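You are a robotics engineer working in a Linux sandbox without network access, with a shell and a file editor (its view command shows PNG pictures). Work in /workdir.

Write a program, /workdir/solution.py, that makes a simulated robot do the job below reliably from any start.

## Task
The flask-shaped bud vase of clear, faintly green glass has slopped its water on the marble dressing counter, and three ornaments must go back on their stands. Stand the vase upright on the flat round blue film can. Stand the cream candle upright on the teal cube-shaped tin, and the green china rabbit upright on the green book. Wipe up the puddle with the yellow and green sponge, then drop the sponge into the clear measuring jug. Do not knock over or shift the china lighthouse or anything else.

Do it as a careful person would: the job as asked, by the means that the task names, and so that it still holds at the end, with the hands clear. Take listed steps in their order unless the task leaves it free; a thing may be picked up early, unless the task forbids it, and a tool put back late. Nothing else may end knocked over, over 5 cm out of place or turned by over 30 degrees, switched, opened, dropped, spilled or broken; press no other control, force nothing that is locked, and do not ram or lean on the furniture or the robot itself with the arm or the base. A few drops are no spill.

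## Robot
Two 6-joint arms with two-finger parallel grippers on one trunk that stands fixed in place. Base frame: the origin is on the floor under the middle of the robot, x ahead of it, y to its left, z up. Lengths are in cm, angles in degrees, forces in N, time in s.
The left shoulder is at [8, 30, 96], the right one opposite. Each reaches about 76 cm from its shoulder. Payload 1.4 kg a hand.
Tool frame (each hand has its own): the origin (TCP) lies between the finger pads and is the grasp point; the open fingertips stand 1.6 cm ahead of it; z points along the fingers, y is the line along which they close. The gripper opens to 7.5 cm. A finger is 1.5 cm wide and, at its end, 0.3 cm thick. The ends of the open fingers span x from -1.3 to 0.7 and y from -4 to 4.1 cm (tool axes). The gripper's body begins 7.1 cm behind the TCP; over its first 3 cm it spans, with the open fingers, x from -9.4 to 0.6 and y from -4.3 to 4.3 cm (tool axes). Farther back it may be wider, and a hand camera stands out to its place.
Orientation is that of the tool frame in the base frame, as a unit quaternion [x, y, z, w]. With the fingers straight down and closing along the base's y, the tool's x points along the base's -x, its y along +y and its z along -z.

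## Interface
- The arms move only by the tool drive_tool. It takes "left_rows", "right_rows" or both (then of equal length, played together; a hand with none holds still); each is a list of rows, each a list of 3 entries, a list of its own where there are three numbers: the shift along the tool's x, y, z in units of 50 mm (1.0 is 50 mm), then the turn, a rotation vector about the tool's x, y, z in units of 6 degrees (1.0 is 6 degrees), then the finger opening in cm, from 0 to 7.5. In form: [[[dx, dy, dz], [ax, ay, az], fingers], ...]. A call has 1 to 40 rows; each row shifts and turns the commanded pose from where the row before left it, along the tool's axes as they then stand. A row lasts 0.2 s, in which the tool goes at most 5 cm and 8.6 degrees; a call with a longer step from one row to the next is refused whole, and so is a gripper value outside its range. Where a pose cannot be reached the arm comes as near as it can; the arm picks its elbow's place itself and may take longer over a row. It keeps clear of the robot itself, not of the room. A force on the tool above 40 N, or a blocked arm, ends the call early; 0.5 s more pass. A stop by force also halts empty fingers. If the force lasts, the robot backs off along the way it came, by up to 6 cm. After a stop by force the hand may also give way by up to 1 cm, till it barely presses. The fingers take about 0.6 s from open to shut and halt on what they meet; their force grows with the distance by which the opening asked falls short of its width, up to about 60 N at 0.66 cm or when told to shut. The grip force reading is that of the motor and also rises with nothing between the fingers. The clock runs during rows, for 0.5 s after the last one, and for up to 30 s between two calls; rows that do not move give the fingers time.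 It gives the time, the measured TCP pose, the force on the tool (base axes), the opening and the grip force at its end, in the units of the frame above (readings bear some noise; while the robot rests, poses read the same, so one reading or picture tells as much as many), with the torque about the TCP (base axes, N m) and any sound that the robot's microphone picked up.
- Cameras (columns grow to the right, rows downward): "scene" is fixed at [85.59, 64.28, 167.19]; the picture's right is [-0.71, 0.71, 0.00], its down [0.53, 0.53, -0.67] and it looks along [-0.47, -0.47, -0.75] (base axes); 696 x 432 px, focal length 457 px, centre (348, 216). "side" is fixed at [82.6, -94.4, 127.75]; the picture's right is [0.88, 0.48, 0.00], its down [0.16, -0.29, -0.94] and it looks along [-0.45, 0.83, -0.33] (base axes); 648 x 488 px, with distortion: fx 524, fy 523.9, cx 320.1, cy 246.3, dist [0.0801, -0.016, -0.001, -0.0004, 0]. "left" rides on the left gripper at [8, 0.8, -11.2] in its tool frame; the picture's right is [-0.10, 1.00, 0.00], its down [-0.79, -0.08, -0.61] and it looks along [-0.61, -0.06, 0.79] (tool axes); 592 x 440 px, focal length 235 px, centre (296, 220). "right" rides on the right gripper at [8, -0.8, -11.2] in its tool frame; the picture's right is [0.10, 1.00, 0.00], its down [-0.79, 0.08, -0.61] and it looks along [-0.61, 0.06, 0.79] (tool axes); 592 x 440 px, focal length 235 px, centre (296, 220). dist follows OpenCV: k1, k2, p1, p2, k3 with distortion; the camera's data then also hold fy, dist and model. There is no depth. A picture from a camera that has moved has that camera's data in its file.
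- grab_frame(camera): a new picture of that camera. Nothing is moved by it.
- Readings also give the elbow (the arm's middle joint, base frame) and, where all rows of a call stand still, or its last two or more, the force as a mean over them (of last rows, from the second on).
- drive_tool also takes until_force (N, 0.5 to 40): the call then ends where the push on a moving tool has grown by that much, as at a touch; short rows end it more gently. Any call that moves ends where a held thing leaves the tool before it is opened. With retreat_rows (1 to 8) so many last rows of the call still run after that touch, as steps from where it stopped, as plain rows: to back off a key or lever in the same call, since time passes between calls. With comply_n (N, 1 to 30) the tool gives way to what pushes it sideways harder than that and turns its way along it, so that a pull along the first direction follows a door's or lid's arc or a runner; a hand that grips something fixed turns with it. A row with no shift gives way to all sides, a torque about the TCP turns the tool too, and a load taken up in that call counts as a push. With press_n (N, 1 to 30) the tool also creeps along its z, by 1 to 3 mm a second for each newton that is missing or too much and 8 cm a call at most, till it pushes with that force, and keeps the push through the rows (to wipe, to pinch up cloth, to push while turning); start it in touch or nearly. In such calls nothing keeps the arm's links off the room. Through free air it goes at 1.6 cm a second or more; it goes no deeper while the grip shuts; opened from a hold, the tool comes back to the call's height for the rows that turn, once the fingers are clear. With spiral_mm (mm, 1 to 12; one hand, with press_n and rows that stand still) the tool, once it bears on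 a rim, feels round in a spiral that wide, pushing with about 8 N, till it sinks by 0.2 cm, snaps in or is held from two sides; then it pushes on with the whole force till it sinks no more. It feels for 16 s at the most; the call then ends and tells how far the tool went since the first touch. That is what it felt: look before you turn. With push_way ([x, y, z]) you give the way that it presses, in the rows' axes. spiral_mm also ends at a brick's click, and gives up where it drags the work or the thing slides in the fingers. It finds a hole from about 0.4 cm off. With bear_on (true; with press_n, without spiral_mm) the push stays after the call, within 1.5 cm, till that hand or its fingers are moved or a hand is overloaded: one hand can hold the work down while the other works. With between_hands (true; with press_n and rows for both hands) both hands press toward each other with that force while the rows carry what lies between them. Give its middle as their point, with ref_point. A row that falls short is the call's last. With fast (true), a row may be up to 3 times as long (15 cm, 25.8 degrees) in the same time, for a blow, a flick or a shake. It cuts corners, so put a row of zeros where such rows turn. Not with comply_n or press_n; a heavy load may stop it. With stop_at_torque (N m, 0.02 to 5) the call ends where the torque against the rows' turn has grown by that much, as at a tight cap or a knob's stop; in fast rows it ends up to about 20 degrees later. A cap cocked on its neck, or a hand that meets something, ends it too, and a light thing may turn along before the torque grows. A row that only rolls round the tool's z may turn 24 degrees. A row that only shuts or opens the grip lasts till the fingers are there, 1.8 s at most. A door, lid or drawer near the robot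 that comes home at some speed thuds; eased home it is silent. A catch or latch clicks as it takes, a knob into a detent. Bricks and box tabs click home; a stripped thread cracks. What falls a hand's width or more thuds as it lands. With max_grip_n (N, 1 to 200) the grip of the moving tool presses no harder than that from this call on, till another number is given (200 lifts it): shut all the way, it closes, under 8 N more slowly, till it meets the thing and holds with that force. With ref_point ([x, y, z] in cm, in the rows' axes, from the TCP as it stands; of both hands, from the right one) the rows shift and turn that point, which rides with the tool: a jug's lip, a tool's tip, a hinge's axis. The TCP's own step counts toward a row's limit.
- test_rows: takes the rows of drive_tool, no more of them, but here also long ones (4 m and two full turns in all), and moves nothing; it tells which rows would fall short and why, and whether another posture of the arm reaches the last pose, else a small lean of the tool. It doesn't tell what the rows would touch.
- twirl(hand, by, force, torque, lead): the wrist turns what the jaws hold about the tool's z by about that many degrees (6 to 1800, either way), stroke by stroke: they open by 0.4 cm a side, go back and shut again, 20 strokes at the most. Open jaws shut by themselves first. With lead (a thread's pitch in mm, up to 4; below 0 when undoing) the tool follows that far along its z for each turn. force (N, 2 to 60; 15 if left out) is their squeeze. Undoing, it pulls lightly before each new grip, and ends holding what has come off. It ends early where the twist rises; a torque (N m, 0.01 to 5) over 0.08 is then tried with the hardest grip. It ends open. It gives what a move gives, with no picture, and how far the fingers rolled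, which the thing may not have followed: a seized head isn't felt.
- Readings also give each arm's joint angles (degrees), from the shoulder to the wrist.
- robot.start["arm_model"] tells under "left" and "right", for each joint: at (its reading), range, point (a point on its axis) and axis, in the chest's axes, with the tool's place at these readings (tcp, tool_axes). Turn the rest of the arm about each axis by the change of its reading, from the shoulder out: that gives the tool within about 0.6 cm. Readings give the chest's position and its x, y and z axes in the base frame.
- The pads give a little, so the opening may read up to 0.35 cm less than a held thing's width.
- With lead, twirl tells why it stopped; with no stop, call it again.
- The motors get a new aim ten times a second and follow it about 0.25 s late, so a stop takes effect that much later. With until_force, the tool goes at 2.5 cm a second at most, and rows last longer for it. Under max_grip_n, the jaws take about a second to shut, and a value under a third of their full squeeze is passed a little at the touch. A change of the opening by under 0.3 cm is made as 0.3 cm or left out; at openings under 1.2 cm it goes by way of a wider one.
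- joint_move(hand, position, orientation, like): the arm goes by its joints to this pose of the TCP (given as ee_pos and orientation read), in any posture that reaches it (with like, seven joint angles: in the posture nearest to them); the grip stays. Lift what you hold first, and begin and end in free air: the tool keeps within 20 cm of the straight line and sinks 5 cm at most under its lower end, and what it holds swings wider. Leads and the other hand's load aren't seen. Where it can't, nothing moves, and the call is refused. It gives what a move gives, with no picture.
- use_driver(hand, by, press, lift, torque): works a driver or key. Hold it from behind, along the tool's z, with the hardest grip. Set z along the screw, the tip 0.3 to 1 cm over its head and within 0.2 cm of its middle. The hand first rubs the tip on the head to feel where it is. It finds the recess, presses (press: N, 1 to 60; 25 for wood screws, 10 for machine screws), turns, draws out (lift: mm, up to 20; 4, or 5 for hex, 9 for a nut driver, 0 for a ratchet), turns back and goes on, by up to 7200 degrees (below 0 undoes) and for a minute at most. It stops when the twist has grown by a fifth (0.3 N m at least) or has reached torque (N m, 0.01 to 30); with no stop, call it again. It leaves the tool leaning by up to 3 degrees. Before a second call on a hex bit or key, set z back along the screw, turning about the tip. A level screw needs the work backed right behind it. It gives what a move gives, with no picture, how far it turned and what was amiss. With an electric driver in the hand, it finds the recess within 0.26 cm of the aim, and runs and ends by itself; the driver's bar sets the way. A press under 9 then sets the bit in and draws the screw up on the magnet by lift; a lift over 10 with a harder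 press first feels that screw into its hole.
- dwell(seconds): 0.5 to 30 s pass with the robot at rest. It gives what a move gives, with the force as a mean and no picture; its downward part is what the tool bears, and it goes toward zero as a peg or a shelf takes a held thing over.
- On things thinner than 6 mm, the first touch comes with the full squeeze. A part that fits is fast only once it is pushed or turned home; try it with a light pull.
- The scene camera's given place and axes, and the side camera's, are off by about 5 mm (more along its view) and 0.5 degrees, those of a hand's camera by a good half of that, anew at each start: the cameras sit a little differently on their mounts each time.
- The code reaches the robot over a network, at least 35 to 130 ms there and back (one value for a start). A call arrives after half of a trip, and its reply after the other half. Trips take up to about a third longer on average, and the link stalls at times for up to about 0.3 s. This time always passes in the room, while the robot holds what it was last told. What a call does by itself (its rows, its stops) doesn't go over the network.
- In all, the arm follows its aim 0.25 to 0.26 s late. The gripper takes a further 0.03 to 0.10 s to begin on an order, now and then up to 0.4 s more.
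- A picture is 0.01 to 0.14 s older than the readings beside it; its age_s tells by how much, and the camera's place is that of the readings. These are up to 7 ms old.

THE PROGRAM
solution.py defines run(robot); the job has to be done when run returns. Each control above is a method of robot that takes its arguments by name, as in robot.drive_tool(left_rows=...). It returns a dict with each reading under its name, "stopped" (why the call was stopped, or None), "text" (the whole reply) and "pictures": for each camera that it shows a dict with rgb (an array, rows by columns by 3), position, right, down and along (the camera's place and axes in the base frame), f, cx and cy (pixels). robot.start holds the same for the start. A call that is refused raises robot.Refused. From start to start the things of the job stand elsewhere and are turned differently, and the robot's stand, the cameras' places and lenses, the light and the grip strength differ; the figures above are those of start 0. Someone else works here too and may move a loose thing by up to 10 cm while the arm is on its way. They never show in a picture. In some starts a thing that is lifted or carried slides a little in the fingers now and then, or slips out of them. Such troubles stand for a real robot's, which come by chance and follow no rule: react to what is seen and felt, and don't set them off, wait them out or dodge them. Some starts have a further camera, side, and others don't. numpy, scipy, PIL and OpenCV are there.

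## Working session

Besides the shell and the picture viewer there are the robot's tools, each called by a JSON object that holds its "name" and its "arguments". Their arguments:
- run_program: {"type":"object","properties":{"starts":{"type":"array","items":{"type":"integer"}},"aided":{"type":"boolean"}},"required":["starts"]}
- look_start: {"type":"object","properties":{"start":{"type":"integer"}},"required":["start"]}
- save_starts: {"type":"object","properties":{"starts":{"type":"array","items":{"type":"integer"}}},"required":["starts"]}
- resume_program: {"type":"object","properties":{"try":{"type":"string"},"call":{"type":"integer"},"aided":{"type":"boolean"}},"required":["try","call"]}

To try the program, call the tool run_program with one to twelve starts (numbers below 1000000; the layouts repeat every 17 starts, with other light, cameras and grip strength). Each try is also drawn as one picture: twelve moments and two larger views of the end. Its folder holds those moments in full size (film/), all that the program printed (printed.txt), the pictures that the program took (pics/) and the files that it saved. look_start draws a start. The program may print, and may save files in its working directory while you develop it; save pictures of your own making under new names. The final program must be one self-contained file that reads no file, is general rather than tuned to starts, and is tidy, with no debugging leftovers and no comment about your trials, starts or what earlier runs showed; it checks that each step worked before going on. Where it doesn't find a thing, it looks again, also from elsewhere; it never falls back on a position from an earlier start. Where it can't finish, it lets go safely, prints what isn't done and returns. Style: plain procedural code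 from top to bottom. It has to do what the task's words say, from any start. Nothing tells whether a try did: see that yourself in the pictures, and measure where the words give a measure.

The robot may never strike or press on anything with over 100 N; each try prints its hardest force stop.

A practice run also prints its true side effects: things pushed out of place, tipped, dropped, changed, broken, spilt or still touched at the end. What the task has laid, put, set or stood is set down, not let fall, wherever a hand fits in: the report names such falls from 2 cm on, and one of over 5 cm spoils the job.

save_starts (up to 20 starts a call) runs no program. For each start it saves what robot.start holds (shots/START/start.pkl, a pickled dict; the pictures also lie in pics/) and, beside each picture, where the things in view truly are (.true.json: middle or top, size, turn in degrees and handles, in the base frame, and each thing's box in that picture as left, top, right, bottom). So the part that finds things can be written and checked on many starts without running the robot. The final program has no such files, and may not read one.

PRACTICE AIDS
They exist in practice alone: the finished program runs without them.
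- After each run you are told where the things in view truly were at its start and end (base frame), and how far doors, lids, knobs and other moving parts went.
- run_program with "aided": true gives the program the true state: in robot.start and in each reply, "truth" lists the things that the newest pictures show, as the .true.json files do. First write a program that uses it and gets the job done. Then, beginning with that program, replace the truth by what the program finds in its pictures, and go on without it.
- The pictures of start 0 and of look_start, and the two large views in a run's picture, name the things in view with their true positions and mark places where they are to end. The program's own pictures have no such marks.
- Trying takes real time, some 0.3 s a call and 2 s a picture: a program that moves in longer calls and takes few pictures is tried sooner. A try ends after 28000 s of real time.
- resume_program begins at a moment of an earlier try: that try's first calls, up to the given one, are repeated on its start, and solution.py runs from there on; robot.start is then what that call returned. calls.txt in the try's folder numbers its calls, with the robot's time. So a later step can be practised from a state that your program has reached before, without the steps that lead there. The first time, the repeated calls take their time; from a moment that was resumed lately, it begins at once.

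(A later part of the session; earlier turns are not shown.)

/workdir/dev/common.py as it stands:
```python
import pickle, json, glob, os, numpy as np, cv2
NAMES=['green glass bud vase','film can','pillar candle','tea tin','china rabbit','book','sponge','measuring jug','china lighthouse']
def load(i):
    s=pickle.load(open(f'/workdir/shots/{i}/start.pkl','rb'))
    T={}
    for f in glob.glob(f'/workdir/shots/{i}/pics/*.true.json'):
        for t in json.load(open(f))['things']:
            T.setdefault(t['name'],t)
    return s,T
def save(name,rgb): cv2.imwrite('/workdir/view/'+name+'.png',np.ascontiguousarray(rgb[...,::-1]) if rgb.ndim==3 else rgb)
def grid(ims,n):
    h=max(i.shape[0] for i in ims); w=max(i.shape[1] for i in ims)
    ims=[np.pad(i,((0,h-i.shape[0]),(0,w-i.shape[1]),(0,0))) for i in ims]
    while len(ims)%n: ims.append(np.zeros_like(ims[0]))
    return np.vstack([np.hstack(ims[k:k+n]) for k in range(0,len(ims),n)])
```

View /workdir/view/sc0.png

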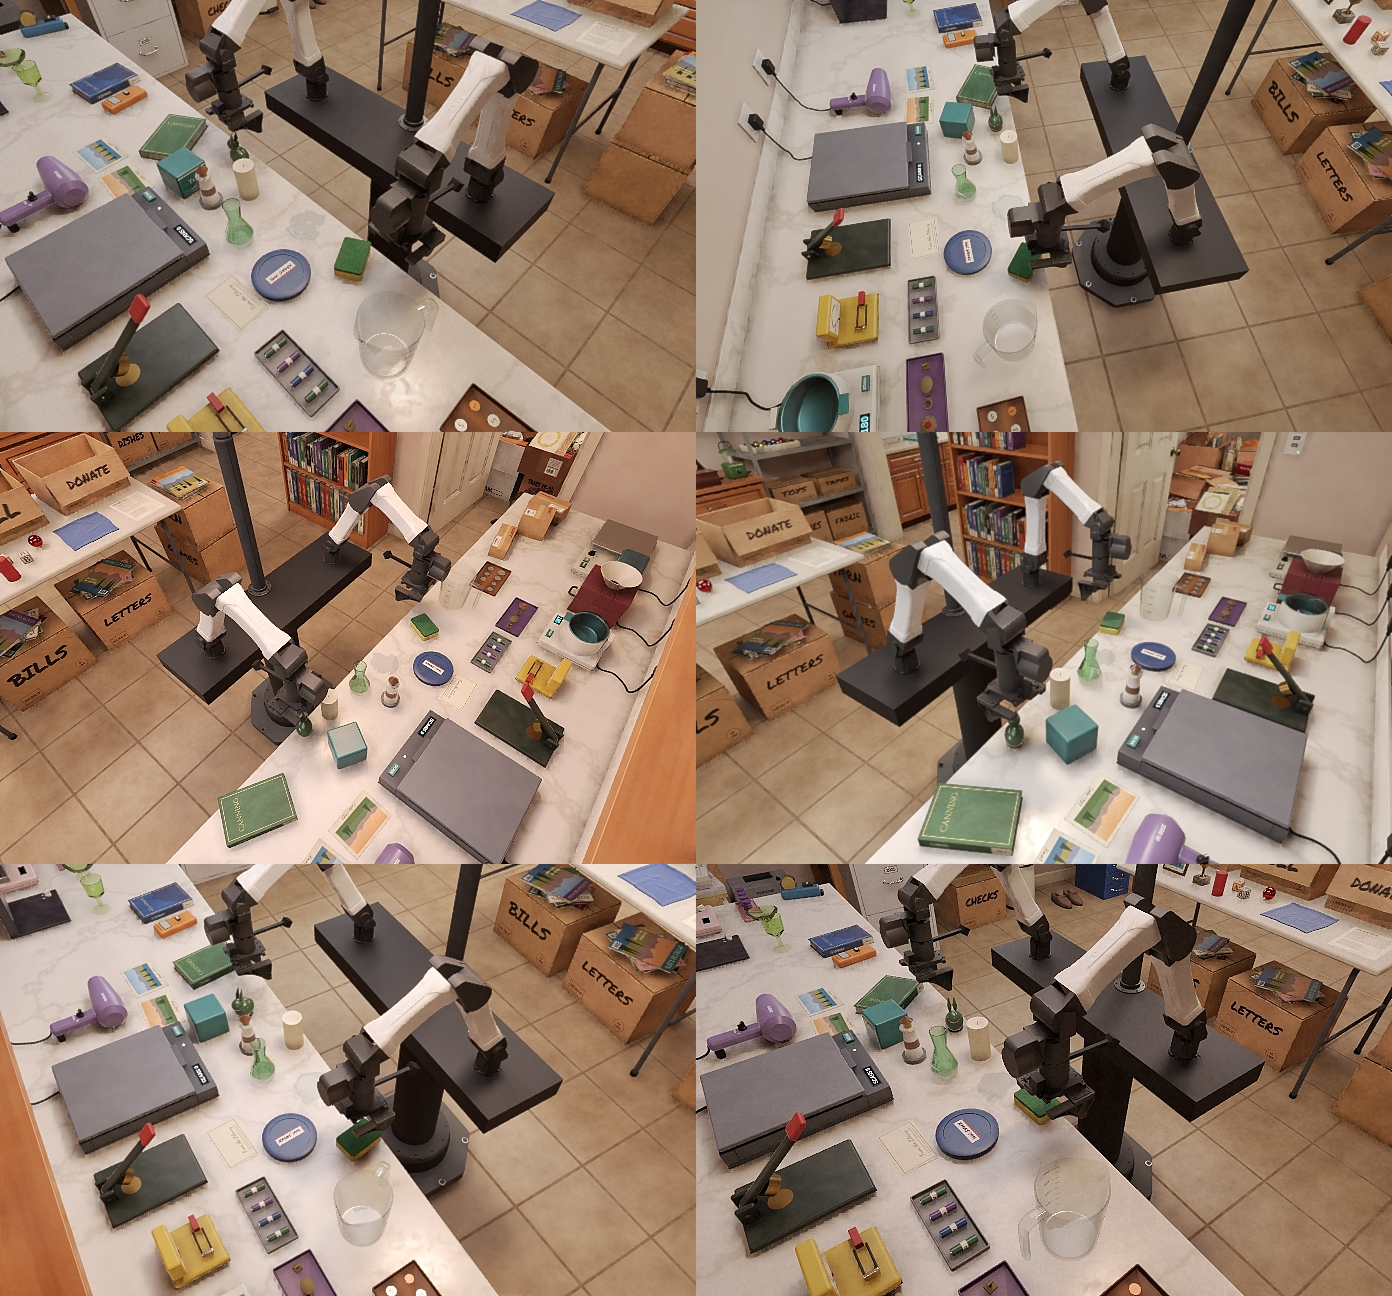

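View /workdir/view/sc1.png

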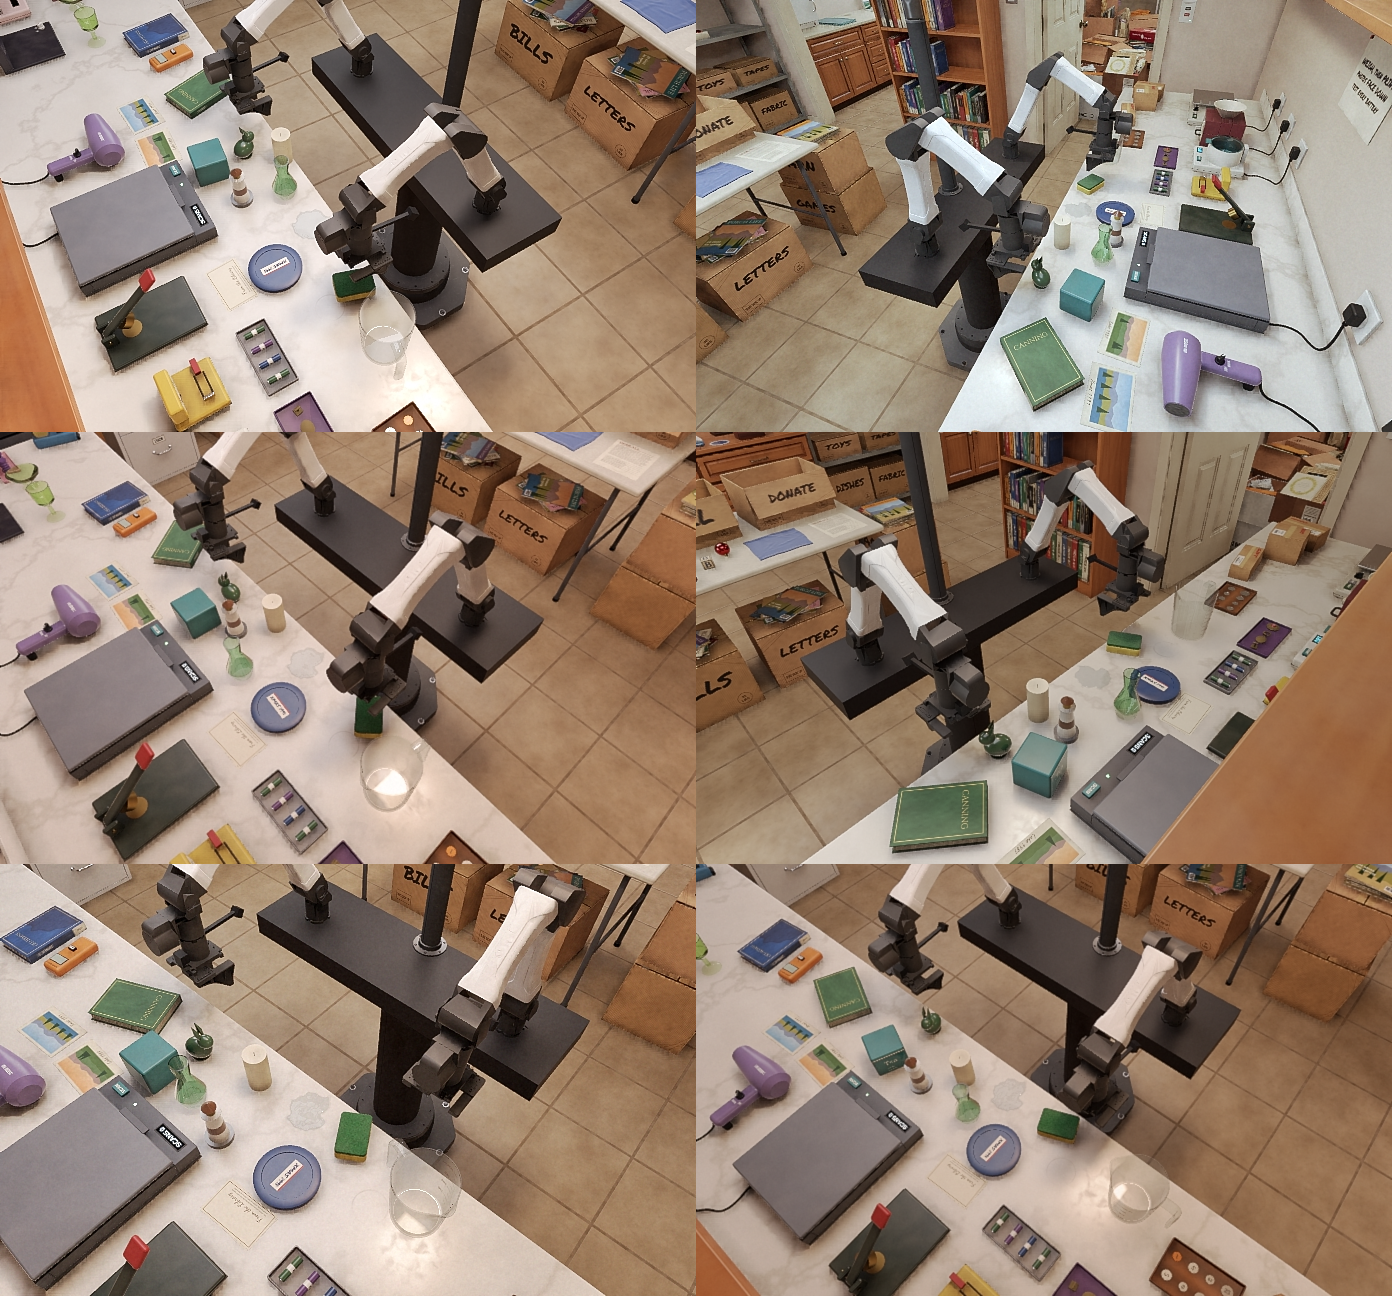

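View /workdir/view/sc2.png

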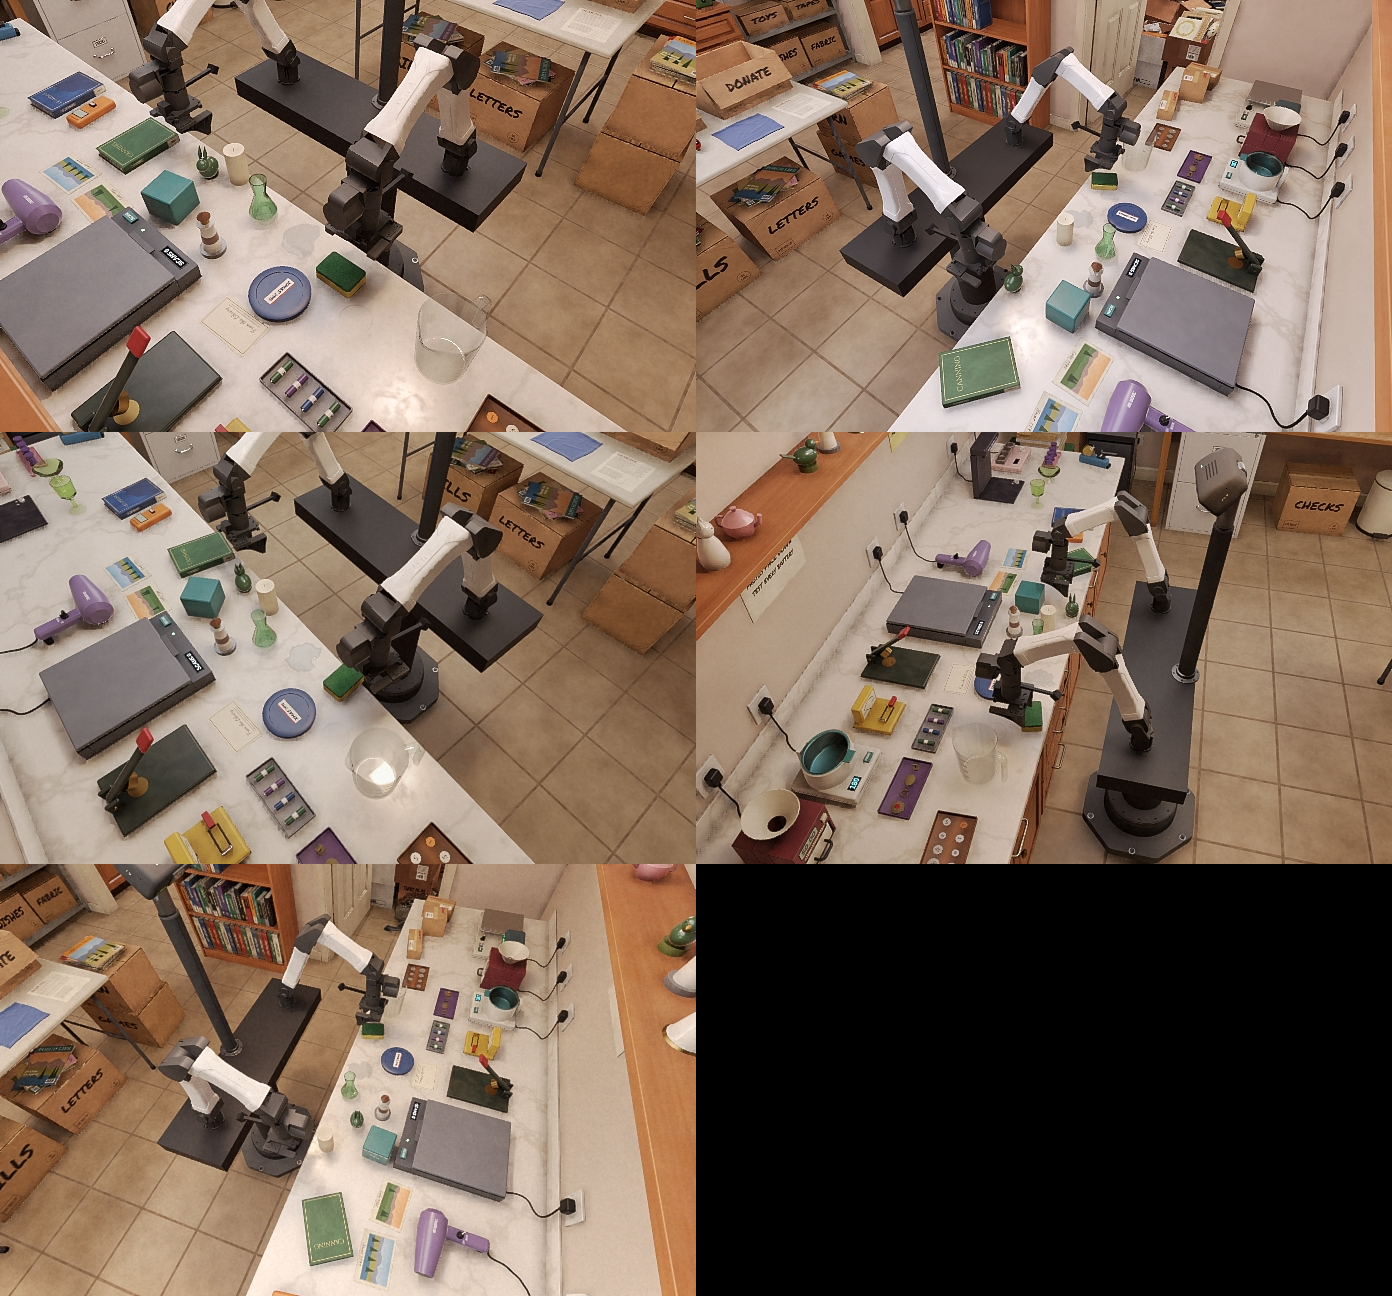

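```bash
cd /workdir/dev; python -c "
from common import *
P=[load(i)[0]['pictures'] for i in range(17)]
save('a',grid([P[0]['left']['rgb'],P[0]['right']['rgb'],P[3]['left']['rgb'],P[3]['right']['rgb']],2))
save('b',grid([P[i]['side']['rgb'] for i in (0,1,2,7)],2))
for p in P: print(p['side']['position'],p['side']['f'],p['side']['rgb'].shape, p['scene'].keys())
"
```

```text
[ 82.6  -94.4  127.75] 524.0 (488, 648, 3) dict_keys(['position', 'right', 'down', 'along', 'f', 'cx', 'cy', 'age_s', 'rgb'])
[ 93.24 -87.12 133.06] 508.8 (488, 648, 3) dict_keys(['position', 'right', 'down', 'along', 'f', 'cx', 'cy', 'age_s', 'rgb'])
[102.95  81.75 125.8 ] 577.8 (488, 648, 3) dict_keys(['position', 'right', 'down', 'along', 'f', 'cx', 'cy', 'age_s', 'rgb'])
[ 94.89  73.22 145.25] 566.1 (488, 648, 3) dict_keys(['position', 'right', 'down', 'along', 'f', 'cx', 'cy', 'age_s', 'rgb'])
[ 97.61 -86.05 124.91] 564.4 (488, 648, 3) dict_keys(['position', 'right', 'down', 'along', 'f', 'cx', 'cy', 'age_s', 'rgb'])
[ 79.02 -91.38 129.21] 496.5 (488, 648, 3) dict_keys(['position', 'right', 'down', 'along', 'f', 'cx', 'cy', 'age_s', 'rgb'])
[ 83.19  93.72 136.12] 592.9 (488, 648, 3) dict_keys(['position', 'right', 'down', 'along', 'f', 'cx', 'cy', 'age_s', 'rgb'])
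[  55.82 -140.86  127.99] 645.1 (488, 648, 3) dict_keys(['position', 'right', 'down', 'along', 'f', 'cx', 'cy', 'age_s', 'rgb'])
[ 83.25 120.74 158.13] 645.1 (488, 648, 3) dict_keys(['position', 'right', 'down', 'along', 'f', 'cx', 'cy', 'age_s', 'rgb'])
[ 73.8  129.15 149.59] 645.1 (488, 648, 3) dict_keys(['position', 'right', 'down', 'along', 'f', 'cx', 'cy', 'age_s', 'rgb'])
[ 93.8  -87.31 131.65] 497.1 (488, 648, 3) dict_keys(['position', 'right', 'down', 'along', 'f', 'cx', 'cy', 'age_s', 'rgb'])
[ 87.19  98.39 126.26] 590.0 (488, 648, 3) dict_keys(['position', 'right', 'down', 'along', 'f', 'cx', 'cy', 'age_s', 'rgb'])
[103.42 -75.14 125.02] 556.7 (488, 648, 3) dict_keys(['position', 'right', 'down', 'along', 'f', 'cx', 'cy', 'age_s', 'rgb'])
[  70.42 -217.47  186.99] 645.1 (488, 648, 3) dict_keys(['position', 'right', 'down', 'along', 'f', 'cx', 'cy', 'age_s', 'rgb'])
[ 77.45 -87.39 143.41] 441.3 (488, 648, 3) dict_keys(['position', 'right', 'down', 'along', 'f', 'cx', 'cy', 'age_s', 'rgb'])
[ 87.52 -90.64 144.78] 490.7 (488, 648, 3) dict_keys(['position', 'right', 'down', 'along', 'f', 'cx', 'cy', 'age_s', 'rgb'])
[  95.56 -130.46  132.64] 645.1 (488, 648, 3) dict_keys(['position', 'right', 'down', 'along', 'f', 'cx', 'cy', 'age_s', 'rgb'])
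```

View /workdir/view/a.png

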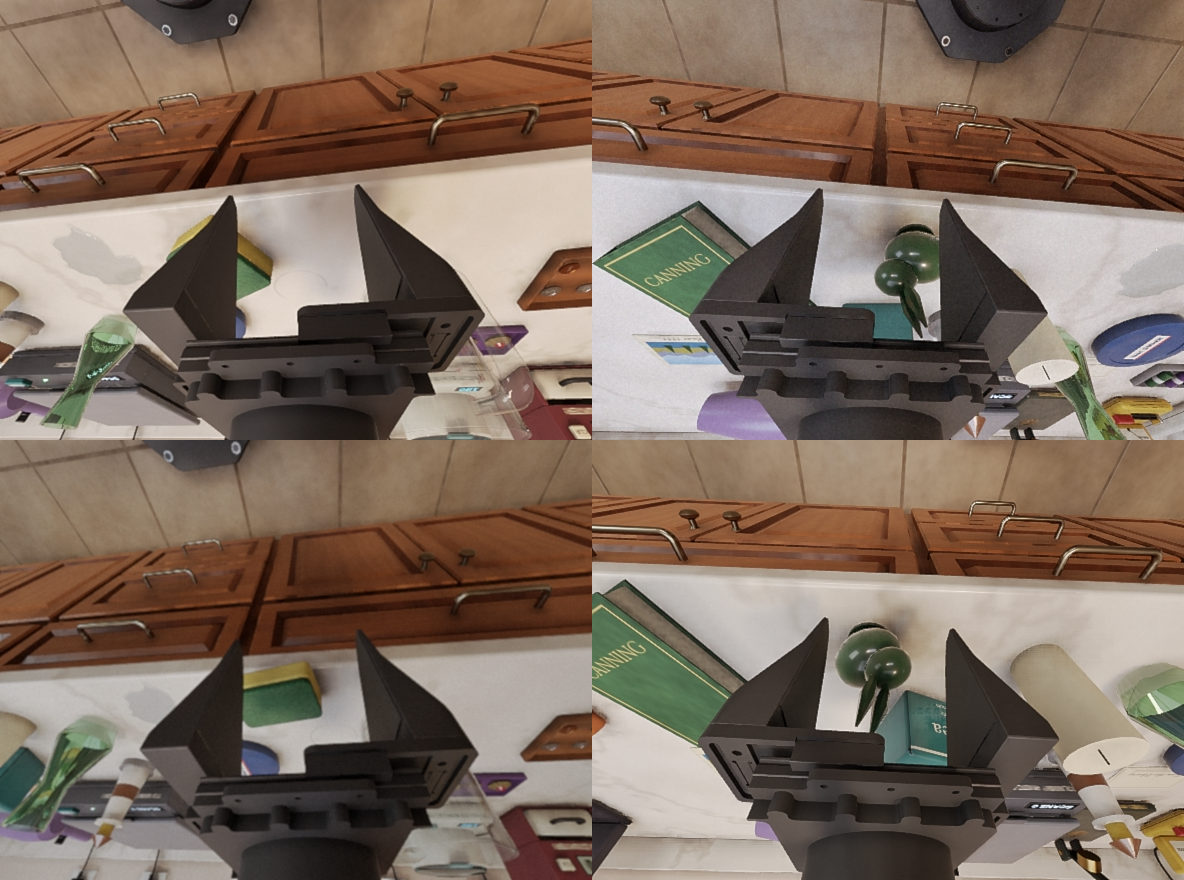

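View /workdir/view/b.png

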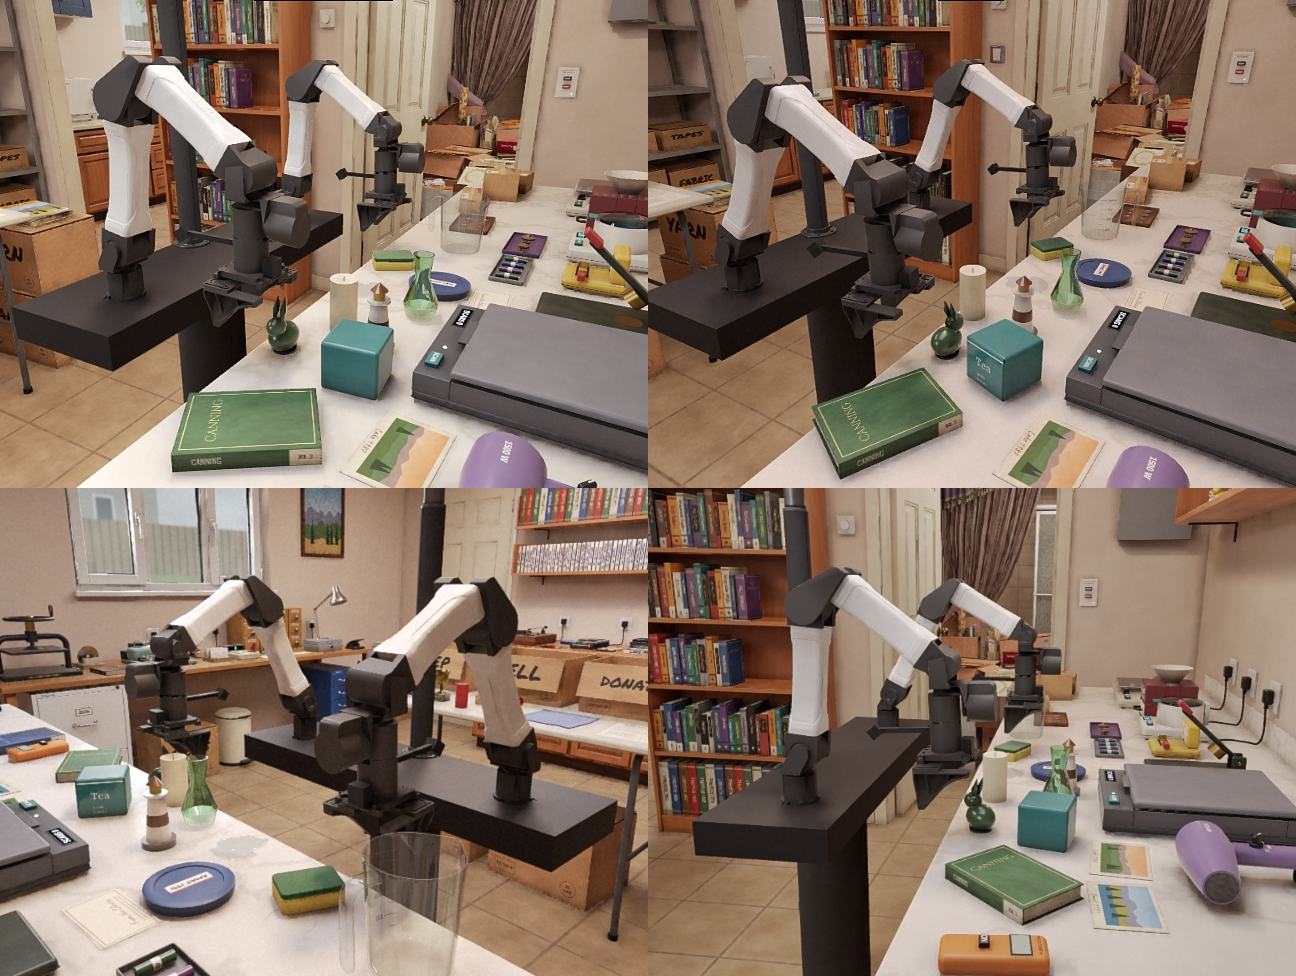

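{"name": "save_starts", "arguments": {"starts": [17,18,19,20,21,22,23,24,25,26,27,28,29,30,31,32,33]}}

```text
shots/17: start.pkl, pics/000_scene.true.json, pics/000_right.true.json, pics/000_left.true.json, pics/000_side.true.json
shots/18: start.pkl, pics/000_scene.true.json, pics/000_right.true.json, pics/000_left.true.json, pics/000_side.true.json
shots/19: start.pkl, pics/000_scene.true.json, pics/000_right.true.json, pics/000_left.true.json, pics/000_side.true.json
shots/20: start.pkl, pics/000_scene.true.json, pics/000_right.true.json, pics/000_left.true.json, pics/000_side.true.json
shots/21: start.pkl, pics/000_scene.true.json, pics/000_right.true.json, pics/000_left.true.json, pics/000_side.true.json
shots/22: start.pkl, pics/000_scene.true.json, pics/000_right.true.json, pics/000_left.true.json, pics/000_side.true.json
shots/23: start.pkl, pics/000_scene.true.json, pics/000_right.true.json, pics/000_left.true.json, pics/000_side.true.json
shots/24: start.pkl, pics/000_scene.true.json, pics/000_right.true.json, pics/000_left.true.json, pics/000_side.true.json
shots/25: start.pkl, pics/000_scene.true.json, pics/000_right.true.json, pics/000_left.true.json, pics/000_side.true.json
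shots/26: start.pkl, pics/000_scene.true.json, pics/000_right.true.json, pics/000_left.true.json, pics/000_side.true.json
shots/27: start.pkl, pics/000_scene.true.json, pics/000_right.true.json, pics/000_left.true.json, pics/000_side.true.json
shots/28: start.pkl, pics/000_scene.true.json, pics/000_right.true.json, pics/000_left.true.json, pics/000_side.true.json
shots/29: start.pkl, pics/000_scene.true.json, pics/000_right.true.json, pics/000_left.true.json, pics/000_side.true.json
shots/30: start.pkl, pics/000_scene.true.json, pics/000_right.true.json, pics/000_left.true.json, pics/000_side.true.json
shots/31: start.pkl, pics/000_scene.true.json, pics/000_right.true.json, pics/000_left.true.json, pics/000_side.true.json
shots/32: start.pkl, pics/000_scene.true.json, pics/000_right.true.json, pics/000_left.true.json, pics/000_side.true.json
shots/33: start.pkl, pics/000_scene.true.json, pics/000_right.true.json, pics/000_left.true.json, pics/000_side.true.json
```

```bash
cd /workdir; cat > solution.py <<'E'
import numpy as np, pickle, time, os
from scipy.spatial.transform import Rotation as Rot

def pose(r,h): return np.array(r[h+'_ee_pos']), Rot.from_quat(r[h+'_orientation']).as_matrix()
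def frame(yaw,tilt):
    return (Rot.from_euler('z',yaw,degrees=True)*Rot.from_euler('y',180-tilt,degrees=True)).as_matrix()
def rows(p0,R0,p1,R1,g,step=3.,turn=6.):
    rv=Rot.from_matrix(R0.T@R1).as_rotvec()
    n=int(max(1,np.ceil(np.linalg.norm(p1-p0)/step),np.ceil(np.degrees(np.linalg.norm(rv))/turn)))
    out=[]
    for k in range(n):
        R=R0@Rot.from_rotvec(rv*k/n).as_matrix()
        out.append([(R.T@(p1-p0)/n/5).tolist(),(np.degrees(rv)/n/6).tolist(),g])
    return out
def run(robot):
    print(os.getcwd(), os.listdir('.'), [a for a in dir(robot) if not a.startswith('_')])
    r=robot.start; log=[r]
    cmd={h:pose(r,h) for h in ('left','right')}
    def go(h,p,R,g=7.5):
        p=np.array(p,float)
        t=time.time()
        r=robot.drive_tool(**{h+'_rows':rows(*cmd[h],p,R,g)}); cmd[h]=(p,R)
        q,Q=pose(r,h)
        print(h,p,'err',(q-p).round(2),np.degrees(Rot.from_matrix(Q@R.T).as_rotvec()).round(1),r[h+'_contact_force'],r[h+'_joint angles'],r['stopped'],r['time'],list(r['pictures']),round(time.time()-t,1))
        log.append(r); return r
    def pic(c):
        t=time.time(); r=robot.grab_frame(camera=c); log.append(r); print('pic',c,r.get('time'),list(r.keys()),round(time.time()-t,1)); return r
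    for h,s in (('left',1),('right',-1)):
        p,R=cmd[h]
        r=go(h,p+[-3,0,14],R)
        print(r['text'])
        go(h,[28,32*s,110],frame(0,0))
    r=pic('scene'); print(r['text'])
    for h,s in (('left',1),('right',-1)):
        go(h,[38,25*s,108],frame(-10*s,0)); pic(h)
        go(h,[38,15*s,104],frame(-25*s,0)); pic(h)
        go(h,[38,5*s,104],frame(-40*s,0)); pic(h)
        go(h,[42,5*s,104],frame(-35*s,20)); pic(h)
        go(h,[50,5*s,104],frame(-30*s,45)); pic(h); pic('side')
        print(robot.test_rows(**{h+'_rows':[[[0,0,6],[0,0,0],7.5]]}))
        for k in range(3):
            r=robot.drive_tool(**{h+'_rows':[[[0,0,0],[0,0,0],7.5]]}); print(r[h+'_ee_pos'])
        go(h,[28,32*s,110],frame(0,0))
    pickle.dump(log,open('log.pkl','wb'))
E
```

```text
(no output)
```

{"name": "run_program", "arguments": {"starts": [0], "aided": true}}

```text
start 0: the program ran to its end; ended at 30 s after 37 calls; force stops 0; side effects: sponge was laid on the spill, not wiped over it; picture: runs/003_start0/film.png
truly, at the start (base frame, cm): green glass bud vase middle [55.5, -2.7, 87.5], turned 150.0 degrees; film can middle [55.0, 12.0, 82.0], turned 0.0 degrees; pillar candle middle [44.4, -14.3, 86.0], turned -180.0 degrees; tea tin middle [53.9, -28.8, 85.0], turned -175.0 degrees; china rabbit middle [38.6, -26.2, 86.0], turned -32.0 degrees; book middle [46.7, -47.0, 82.3], turned 122.0 degrees; sponge middle [40.9, 20.4, 82.7]; measuring jug middle [50.8, 41.3, 88.3], turned 162.0 degrees; china lighthouse middle [53.1, -18.7, 87.3], turned 111.0 degrees; photo scanner scan key middle [65.0, -26.0, 86.4], slid to -0.0 (shut 0.0, open 0.4); penny coin middle [48.0, 59.0, 81.5], turned -78.0 degrees; penlight battery middle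 [67.0, 28.8, 82.1], turned 0.0 degrees; penlight battery middle [67.0, 32.8, 82.1], turned 0.0 degrees; mounted photo middle [65.5, -41.0, 81.1], turned -93.0 degrees; battery tray middle [67.0, 31.0, 81.6], turned -90.0 degrees; penlight battery middle [67.0, 24.8, 82.1], turned 0.0 degrees
truly, at the end (base frame, cm): green glass bud vase middle [55.5, -2.7, 87.5], turned 150.0 degrees; film can middle [55.0, 12.0, 82.0], turned 0.0 degrees; pillar candle middle [44.4, -14.3, 86.0], turned -180.0 degrees; tea tin middle [53.9, -28.8, 85.0], turned -175.0 degrees; china rabbit middle [38.6, -26.2, 86.0], turned -32.0 degrees; book middle [46.7, -47.0, 82.3], turned 122.0 degrees; sponge middle [40.9, 20.4, 82.7]; measuring jug middle [50.8, 41.3, 88.3], turned 162.0 degrees; china lighthouse middle [53.1, -18.7, 87.3], turned 111.0 degrees; penny coin middle [48.0, 59.0, 81.5], turned -78.0 degrees; photo scanner scan key middle [65.0, -26.0, 86.4], slid to -0.0 (shut 0.0, open 0.4); nickel coin middle [47.8, 62.9, 81.5], turned -112.0 degrees; nickel coin middle [52.6, 59.2, 81.5], turned 8.0 degrees
truly, parts that move: photo scanner scan key slides from 0 (shut) to 4 (open) mm: -0 at the start, -0 to -0 on the way, -0 at the end; keepsakes top drawer slides from 0 (shut) to 360 (open) mm: 0 at the start, 0 to 0 on the way, 0 at the end; photo scanner lamp carriage slides from 0 (shut) to 230 (open) mm: 0 at the start, 0 to 0 on the way, 0 at the end; photo scanner lid turns from 0 (shut) to 100 (open) degrees: -0 at the start, -0 to -0 on the way, -0 at the end
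13.0], 'yaw': 150.0, 'tilt': 0, 'foot_top_z': [81.0, 94.1]}, {'name': 'film can', 'centre': [55.0, 12.0, 82.0], 'size': [13.2, 13.2, 1.9], 'yaw': 0.0, 'tilt': 0, 'foot_top_z': [81.0, 82.9]}, {'name': 'pillar candle', 'centre': [44.4, -14.3, 86.0], 'size': [5.2, 5.2, 10.0], 'yaw': -180.0, 'tilt': 0, 'foot_top_z': [81.0, 91.0]}, {'name': 'tea tin', 'centre': [53.9, -28.8, 85.0], 'size': [9.0, 9.0, 8.0], 'yaw': -175.0, 'tilt': 0, 'foot_top_z': [81.0, 89.0]}, {'name': 'china rabbit', 'centre': [38.6, -26.2, 86.0], 'size': [5.4, 6.7, 10.0], 'yaw': -32.0, 'tilt': 0, 'foot_top_z': [81.0, 91.1]}, {'name': 'book', 'centre': [46.7, -47.0, 82.3], 'size': [12.5, 18.0, 2.5], 'yaw': 122.0, 'tilt': 0, 'foot_top_z': [81.0, 83.5]}, {'name': 'sponge', 'centre': [40.9, 20.4, 82.7], 'corners': [[43.3, 25.2, 81.3], [35.5, 20.8, 81.3], [38.5, 15.6, 82.7], [46.3, 20.0, 83.9]], 'top_z': 84.2}, {'name': 'measuring jug', 'centre': [50.8, 41.3, 88.3], 'size': [17.3, 12.0, 14.5], 'yaw': 162.0, 'tilt': 0, 'foot_top_z': [81.0, 95.5], 'handles': [[43.2, 43.8, 89.0]]}, {'name': 'china lighthouse', 'centre': [53.1, -18.7, 87.3], 'size': [6.0, 6.0, 12.6], 'yaw': 111.0, 'tilt': 0, 'foot_top_z': [81.0, 93.6]}, {'name': 'photo scanner scan key', 'centre': [65.0, -26.0, 86.4], 'handles': [[65.0, -26.0, 86.8]], 'moves': 'slides', 'axis': [0.0, 0.0, -1.0], 'now': -0.0, 'shut_open': [0.0, 0.4]}, {'name': 'certificate card', 'centre': [66.0, 10.0, 81.2], 'size': [12.7, 8.0, 0.1], 'yaw': -86.0, 'tilt': 0, 'foot_top_z': [81.1, 81.2]}, {'name': 'certificate card', 'centre': [66.0, 10.0, 81.1], 'size': [12.7, 8.0, 0.1], 'yaw': -90.0, 'tilt': 0, 'foot_top_z': [81.0, 81.1]}, {'name': 'photo scanner', 'centre': [80.0, -17.0, 83.5], 'size': [26.0, 34.0, 5.0], 'yaw': -90.0, 'tilt': 0, 'foot_top_z': [81.0, 86.0]}, {'name':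 'photo scanner lid', 'centre': [82.4, -17.0, 87.0], 'handles': [[67.4, -17.0, 87.4]], 'moves': 'turns', 'axis': [0.0, 1.0, 0.0], 'pivot': [96.6, -17.0, 86.8], 'now': -0.0, 'shut_open': [0.0, 100.0]}, {'name': 'mounted photo', 'centre': [65.5, -41.0, 81.1], 'size': [14.0, 10.0, 0.2], 'yaw': -93.0, 'tilt': 0, 'foot_top_z': [81.0, 81.2]}, {'name': 'penlight battery', 'centre': [67.0, 24.8, 82.1], 'size': [5.0, 1.4, 1.4], 'yaw': 0.0, 'tilt': 15, 'foot_top_z': [81.2, 83.0]}], 'pictures': {}}
[49.63, -7.66, 97.37]
[49.63, -7.67, 97.37]
[49.63, -7.67, 97.37]
right [ 28. -32. 110.] err [-2.35 -0.6  -7.03] [ 0.8 -0.6 -5.3] [2.0, 0.2, 0.9] [-7.8, -5.9, 0.0, 98.8, 86.7, 89.1, -2.5] None 30.1 [] 3.9
```

```bash
cd /workdir; ls runs/003_start0 runs/003_start0/pics | head -60; cut -c1-900 runs/003_start0/printed.txt; head -5 runs/003_start0/calls.txt | cut -c1-300
```

```text
runs/003_start0:
calls.txt
film
film.png
log.pkl
pics
printed.txt
solution.py

runs/003_start0/pics:
000_left.json
000_left.png
000_right.json
000_right.png
000_scene.json
000_scene.png
000_side.json
000_side.png
005_scene.json
005_scene.png
007_left.json
007_left.png
009_left.json
009_left.png
011_left.json
011_left.png
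014_left.json
014_left.png
016_left.json
016_left.png
017_side.json
017_side.png
025_right.json
025_right.png
027_right.json
027_right.png
029_right.json
029_right.png
032_right.json
032_right.png
034_right.json
034_right.png
035_side.json
035_side.png
/workdir/runs/003_start0 ['.link', 'solution.py', 'printed.txt', 'pics'] ['Refused', 'start']
left [ 27.5   29.78 102.51] err [ 0.05 -0.04 -0.38] [-0.1  0.7 -0.2] [-2.8, 0.8, -3.5] [0.5, -1.5, 0.0, 96.7, 85.5, 89.6, -0.2] None 1.7 [] 2.2
time: 1.7
left_ee_pos: [27.55, 29.74, 102.13]
left_orientation: [0.006, 1.0, -0.004, -0.007]
left_contact_force: [-2.8, 0.8, -3.5]
left_wrist_torque: [0.01, -0.03, -0.01]
left_width: 7.49
left_grasp_force: 0.0
left_joint angles: [0.5, -1.5, 0.0, 96.7, 85.5, 89.6, -0.2]
left_elbow: [7.3, 30.01, 122.41]
right_ee_pos: [30.73, -30.01, 88.46]
right_orientation: [0.001, 1.0, 0.003, 0.004]
right_contact_force: [-0.2, -0.3, 0.0]
right_wrist_torque: [0.0, 0.01, 0.0]
right_width: 7.49
right_grasp_force: 0.0
right_joint angles: [-0.3, 7.9, 0.0, 118.3, 53.4, 89.6, -0.2]
right_elbow: [11.61, -30.01, 122.18]
left joints allow a turn about the tool's z of: [120.0, -120.0]
chest position: [-0.01, 0.0, 96.0]
chest axes: [[1.0, 0.0, 0.0], [0.0, 1.0, 0.0], [0.0, 0.0, 1.0]]
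left [ 28.  32. 110.] err [-0.35 -2.12 -6.76] [-0.3  0.1 -0.6] [-0.6, -0.5, -1.4] [0.1, -1.5, 0.0, 94.1, 87.4, 89.6, -0.5] None 2.4 [] 1.0
right [ 27.73 -30.   102.45] err [-0.14 -0.03 -0.41] [ 0.   0.7 -0.1] [-3.0, 1.0, -4.0] [-0.4, -2.0, 0.0, 97.4, 84.8, 89.6, -0.3] None 4.0 [] 2.2
time: 4.0
left_ee_pos: [27.66, 29.89, 103.24]
left_orientation: [0.005, 1.0, -0.003, 0.0]
left_contact_force: [-0.9, -1.0, -1.0]
left_wrist_torque: [0.01, -0.03, 0.05]
left_width: 7.49
left_grasp_force: 0.1
left_joint angles: [0.1, -1.5, 0.0, 94.1, 87.4, 89.7, -0.5]
left_elbow: [7.3, 30.01, 122.41]
right_ee_pos: [27.59, -30.03, 102.04]
right_orientation: [0.001, 1.0, 0.004, -0.002]
right_contact_force: [-3.0, 1.0, -4.0]
right_wrist_torque: [-0.01, -0.07, -0.03]
right_width: 7.49
right_grasp_force: 0.1
right_joint angles: [-0.4, -2.0, 0.0, 97.4, 84.8, 89.6, -0.3]
right_elbow: [7.09, -30.0, 122.4]
right joints allow a turn about the tool's z of: [120.0, -120.0]
chest position: [-0.01, 0.0, 96.0]
chest axes: [[1.0, 0.0, 0.0], [0.0, 1.0, 0.0], [0.0, 0.0, 1.0]]
right [ 28. -32. 110.] err [-0.42  1.61 -6.57] [ 0.5 -0.5 -0.1] [-2.6, 0.3, -2.4] [-1.1, -1.9, 0.0, 94.0, 87.5, 89.6, -1.0] None 4.7 [] 1.0
pic scene None ['stopped', 'text', 'taken', 'truth', 'pictures'] 0.7
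taken
left [ 38.  25. 108.] err [-0.56 -1.96 -6.54] [-0.2 -0.2 -0.4] [-7.5, 2.7, -4.3] [12.2, 21.7, 0.0, 70.7, 87.3, 89.8, 1.8] None 6.3 [] 2.0
pic left None ['stopped', 'text', 'taken', 'truth', 'pictures'] 0.6
left [ 38.  15. 104.] err [-0.73 -1.83 -6.32] [-0.4 -0.  -0.4] [-7.4, 4.4, -3.8] [27.8, 28.8, 0.0, 69.1, 81.9, 89.7, 2.4] None 7.7 [] 1.9
pic left None ['stopped', 'text', 'taken', 'truth', 'pictures'] 0.6
left [ 38.   5. 104.] err [-0.74  1.46 -6.22] [-0.9 -0.5  4.7] [-6.8, 4.5, -3.2] [36.6, 38.5, 0.0, 53.3, 87.2, 89.6, 1.4] None 8.9 [] 1.6
pic left None ['stopped', 'text', 'taken', 'truth', 'pictures'] 0.6
left [ 42.   5. 104.] err [-0.8   1.22 -6.98] [-0.2  0.5  3.6] [8.1, -5.0, 2.2] [34.0, 25.4, 0.0, 75.4, 59.4, 90.5, 2.6] None 10.3 [] 2.0
pic left None ['stopped', 'text', 'taken', 'truth', 'pictures'] 0.8
left [ 50.   5. 104.] err [-0.76  1.74 -7.01] [-0.2  0.4  4.1] [5.4, -3.4, 0.8] [28.6, 18.5, 0.0, 94.1, 22.7, 91.7, 2.2] None 11.9 [] 1.9
pic left None ['stopped', 'text', 'taken', 'truth', 'pictures'] 0.6
pic side None ['stopped', 'text', 'taken', 'truth', 'pictures'] 1.0
{'stopped': None, 'text': 'left hand would fall short: row 1 (row 1: the arm is stretched; short by 3.6 cm and 0.0 degrees; no clear posture reaches the last pose from here; it does with the tool turned by [-13.0, -27.0, 0.0] degrees about the base axes)', 'left hand would fall short': 'row 1 (row 1: the arm is stretched; short by 3.6 cm and 0.0 degrees; no clear posture reaches the last pose from here; it does with the tool turned by [-13.0, -27.0, 0.0] degrees about the base axes)', 'truth': [{'name': 'green glass bud vase', 'centre': [55.5, -2.7, 87.5], 'size': [6.8, 6.8, 13.0], 'yaw': 150.0, 'tilt': 0, 'foot_top_z': [81.0, 94.1]}, {'name': 'film can', 'centre': [55.0, 12.0, 82.0], 'size':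 [13.2, 13.2, 1.9], 'yaw': 0.0, 'tilt': 0, 'foot_top_z': [81.0, 82.9]}, {'name': 'pillar candle', 'centre': [44.4, -14.3, 86.0], 'size': [5.2, 5.2, 10.0], 'yaw': -180.0, 'tilt': 0, 'foot_top_z': [81.
[49.24, 6.76, 96.97]
[49.24, 6.77, 96.98]
[49.25, 6.77, 96.98]
left [ 28.  32. 110.] err [-2.53  0.3  -7.13] [-0.9  0.   4.4] [1.7, -1.2, 0.4] [-6.9, -6.0, 0.0, 99.2, 86.9, 89.1, -2.5] None 17.4 [] 4.4
right [ 38. -25. 108.] err [-0.22  1.63 -6.2 ] [ 0.7 -1.1 -0.2] [-8.2, -1.4, -5.2] [11.3, 21.6, 0.0, 69.9, 87.3, 89.6, 1.5] None 18.9 [] 2.5
pic right None ['stopped', 'text', 'taken', 'truth', 'pictures'] 0.5
right [ 38. -15. 104.] err [-0.53  1.54 -5.92] [ 0.4 -0.3 -0.2] [-3.7, -2.7, -2.1] [27.3, 28.8, 0.0, 68.1, 82.6, 89.7, 2.5] None 20.3 [] 1.9
pic right None ['stopped', 'text', 'taken', 'truth', 'pictures'] 0.5
right [ 38.  -5. 104.] err [ 0.19 -1.52 -6.09] [ 1.8 -1.8 -5.3] [1.7, -0.3, 1.0] [35.9, 38.9, 0.0, 52.1, 86.5, 89.8, 1.3] None 21.6 [] 1.6
pic right None ['stopped', 'text', 'taken', 'truth', 'pictures'] 0.7
right [ 42.  -5. 104.] err [-0.37 -2.02 -6.62] [ 0.   0.1 -4.6] [-0.4, 1.0, 0.1] [32.9, 25.1, 0.0, 75.2, 59.8, 90.8, 2.5] None 23.2 [] 1.8
pic right None ['stopped', 'text', 'taken', 'truth', 'pictures'] 0.8
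right [ 50.  -5. 104.] err [-0.37 -2.65 -6.63] [ 0.1  0.1 -5. ] [1.1, 1.2, -0.5] [27.6, 18.2, 0.0, 93.7, 23.3, 91.8, 2.0] None 24.8 [] 1.9
pic right None ['stopped', 'text', 'taken', 'truth', 'pictures'] 0.6
pic side None ['stopped', 'text', 'taken', 'truth', 'pictures'] 0.8
{'stopped': None, 'text': 'right hand would fall short: row 1 (row 1: the arm is stretched; short by 3.6 cm and 0.0 degrees; no clear posture reaches the last pose from here; it does with the tool turned by [13.0, -27.0, 0.0] degrees about the base axes)', 'right hand would fall short': 'row 1 (row 1: the arm is stretched; short by 3.6 cm and 0.0 degrees; no clear posture reaches the last pose from here; it does with the tool turned by [13.0, -27.0, 0.0] degrees about the base axes)', 'truth': [{'name': 'green glass bud vase', 'centre': [55.5, -2.7, 87.5], 'size': [6.8, 6.8, 13.0], 'yaw': 150.0, 'tilt': 0, 'foot_top_z': [81.0, 94.1]}, {'name': 'film can', 'centre': [55.0, 12.0, 82.0], 'size': [13.2, 13.2, 1.9], 'yaw': 0.0, 'tilt': 0, 'foot_top_z': [81.0, 82.9]}, {'name': 'pillar candle', 'centre': [44.4, -14.3, 86.0], 'size': [5.2, 5.2, 10.0], 'yaw': -180.0, 'tilt': 0, 'foot_top_z': [81.
[49.63, -7.66, 97.37]
[49.63, -7.67, 97.37]
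[49.63, -7.67, 97.37]
right [ 28. -32. 110.] err [-2.35 -0.6  -7.03] [ 0.8 -0.6 -5.3] [2.0, 0.2, 0.9] [-7.8, -5.9, 0.0, 98.8, 86.7, 89.1, -2.5] None 30.1 [] 3.9
1 1.7 s drive_tool
2 2.4 s drive_tool
3 4.0 s drive_tool
4 4.7 s drive_tool
5 4.8 s grab_frame
```

```bash
cd /workdir/dev; python -c "
from common import *
fs=['007_left','011_left','016_left','025_right','029_right','034_right']
save('a',grid([cv2.imread('/workdir/runs/003_start0/pics/'+f+'.png')[...,::-1] for f in fs],2))
for i in range(17,34):
    s,T=load(i);P=s['pictures'];s0,T0=load(i-17)
    print(i,list(P),P['scene']['position'],P['scene']['f'],[ (np.array(T[n]['centre'])-T0[n]['centre']).round(1).tolist() for n in NAMES[:3]])
import pickle
L=pickle.load(open('/workdir/runs/003_start0/log.pkl','rb'))
print(L[7]['truth'][:3], L[7]['taken'])
"
```

```text
17 ['scene', 'right', 'left', 'side'] [ 84.42 -63.21 176.17] 408.5 [[0.0, 0.0, 0.0], [0.0, 0.0, 0.0], [0.0, 0.0, 0.0]]
18 ['scene', 'right', 'left', 'side'] [ 80.66 116.9  179.2 ] 593.5 [[0.0, 0.0, 0.0], [0.0, 0.0, 0.0], [0.0, 0.0, 0.0]]
19 ['scene', 'right', 'left', 'side'] [ 98.7  -84.98 158.43] 428.3 [[0.0, 0.0, 0.0], [0.0, 0.0, 0.0], [0.0, 0.0, 0.0]]
20 ['scene', 'right', 'left', 'side'] [ 85.51 -75.77 170.39] 390.5 [[0.0, 0.0, 0.0], [0.0, 0.0, 0.0], [0.0, 0.0, 0.0]]
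21 ['scene', 'right', 'left', 'side'] [ 93.34 100.56 191.22] 593.5 [[0.0, 0.0, 0.0], [0.0, 0.0, 0.0], [0.0, 0.0, 0.0]]
22 ['scene', 'right', 'left', 'side'] [ 90.8  -71.37 159.54] 412.8 [[0.0, 0.0, 0.0], [0.0, 0.0, 0.0], [0.0, 0.0, 0.0]]
23 ['scene', 'right', 'left', 'side'] [ 98.81  90.25 199.08] 593.5 [[0.0, 0.0, 0.0], [0.0, 0.0, 0.0], [0.0, 0.0, 0.0]]
24 ['scene', 'right', 'left', 'side'] [ 62.12 -80.65 173.83] 337.7 [[0.0, 0.0, 0.0], [0.0, 0.0, 0.0], [0.0, 0.0, 0.0]]
25 ['scene', 'right', 'left', 'side'] [ 90.31  63.75 172.1 ] 480.9 [[0.0, 0.0, 0.0], [0.0, 0.0, 0.0], [0.0, 0.0, 0.0]]
26 ['scene', 'right', 'left', 'side'] [ 85.11 -80.07 159.01] 391.4 [[0.0, 0.0, 0.0], [0.0, 0.0, 0.0], [0.0, 0.0, 0.0]]
27 ['scene', 'right', 'left', 'side'] [ 98.47 -31.46 186.76] 449.2 [[0.0, 0.0, 0.0], [0.0, 0.0, 0.0], [0.0, 0.0, 0.0]]
28 ['scene', 'right', 'left', 'side'] [ 86.69 -66.73 182.29] 361.1 [[0.0, 0.0, 0.0], [0.0, 0.0, 0.0], [0.0, 0.0, 0.0]]
29 ['scene', 'right', 'left', 'side'] [ 91.06  75.19 168.45] 479.8 [[0.0, 0.0, 0.0], [0.0, 0.0, 0.0], [0.0, 0.0, 0.0]]
30 ['scene', 'right', 'left', 'side'] [ 93.03 107.96 179.18] 593.5 [[0.0, 0.0, 0.0], [0.0, 0.0, 0.0], [0.0, 0.0, 0.0]]
31 ['scene', 'right', 'left', 'side'] [ 93.41 -36.18 187.88] 421.3 [[0.0, 0.0, 0.0], [0.0, 0.0, 0.0], [0.0, 0.0, 0.0]]
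32 ['scene', 'right', 'left', 'side'] [ 17.36  64.78 187.72] 507.5 [[0.0, 0.0, 0.0], [0.0, 0.0, 0.0], [0.0, 0.0, 0.0]]
33 ['scene', 'right', 'left', 'side'] [ 89.14  71.55 166.98] 486.5 [[0.0, 0.0, 0.0], [0.0, 0.0, 0.0], [0.0, 0.0, 0.0]]
[{'name': 'green glass bud vase', 'centre': [55.5, -2.7, 87.5], 'size': [6.8, 6.8, 13.0], 'yaw': 150.0, 'tilt': 0, 'foot_top_z': [81.0, 94.1]}, {'name': 'film can', 'centre': [55.0, 12.0, 82.0], 'size': [13.2, 13.2, 1.9], 'yaw': 0.0, 'tilt': 0, 'foot_top_z': [81.0, 82.9]}, {'name': 'pillar candle', 'centre': [44.4, -14.3, 86.0], 'size': [5.2, 5.2, 10.0], 'yaw': -180.0, 'tilt': 0, 'foot_top_z': [81.0, 91.0]}] 
```

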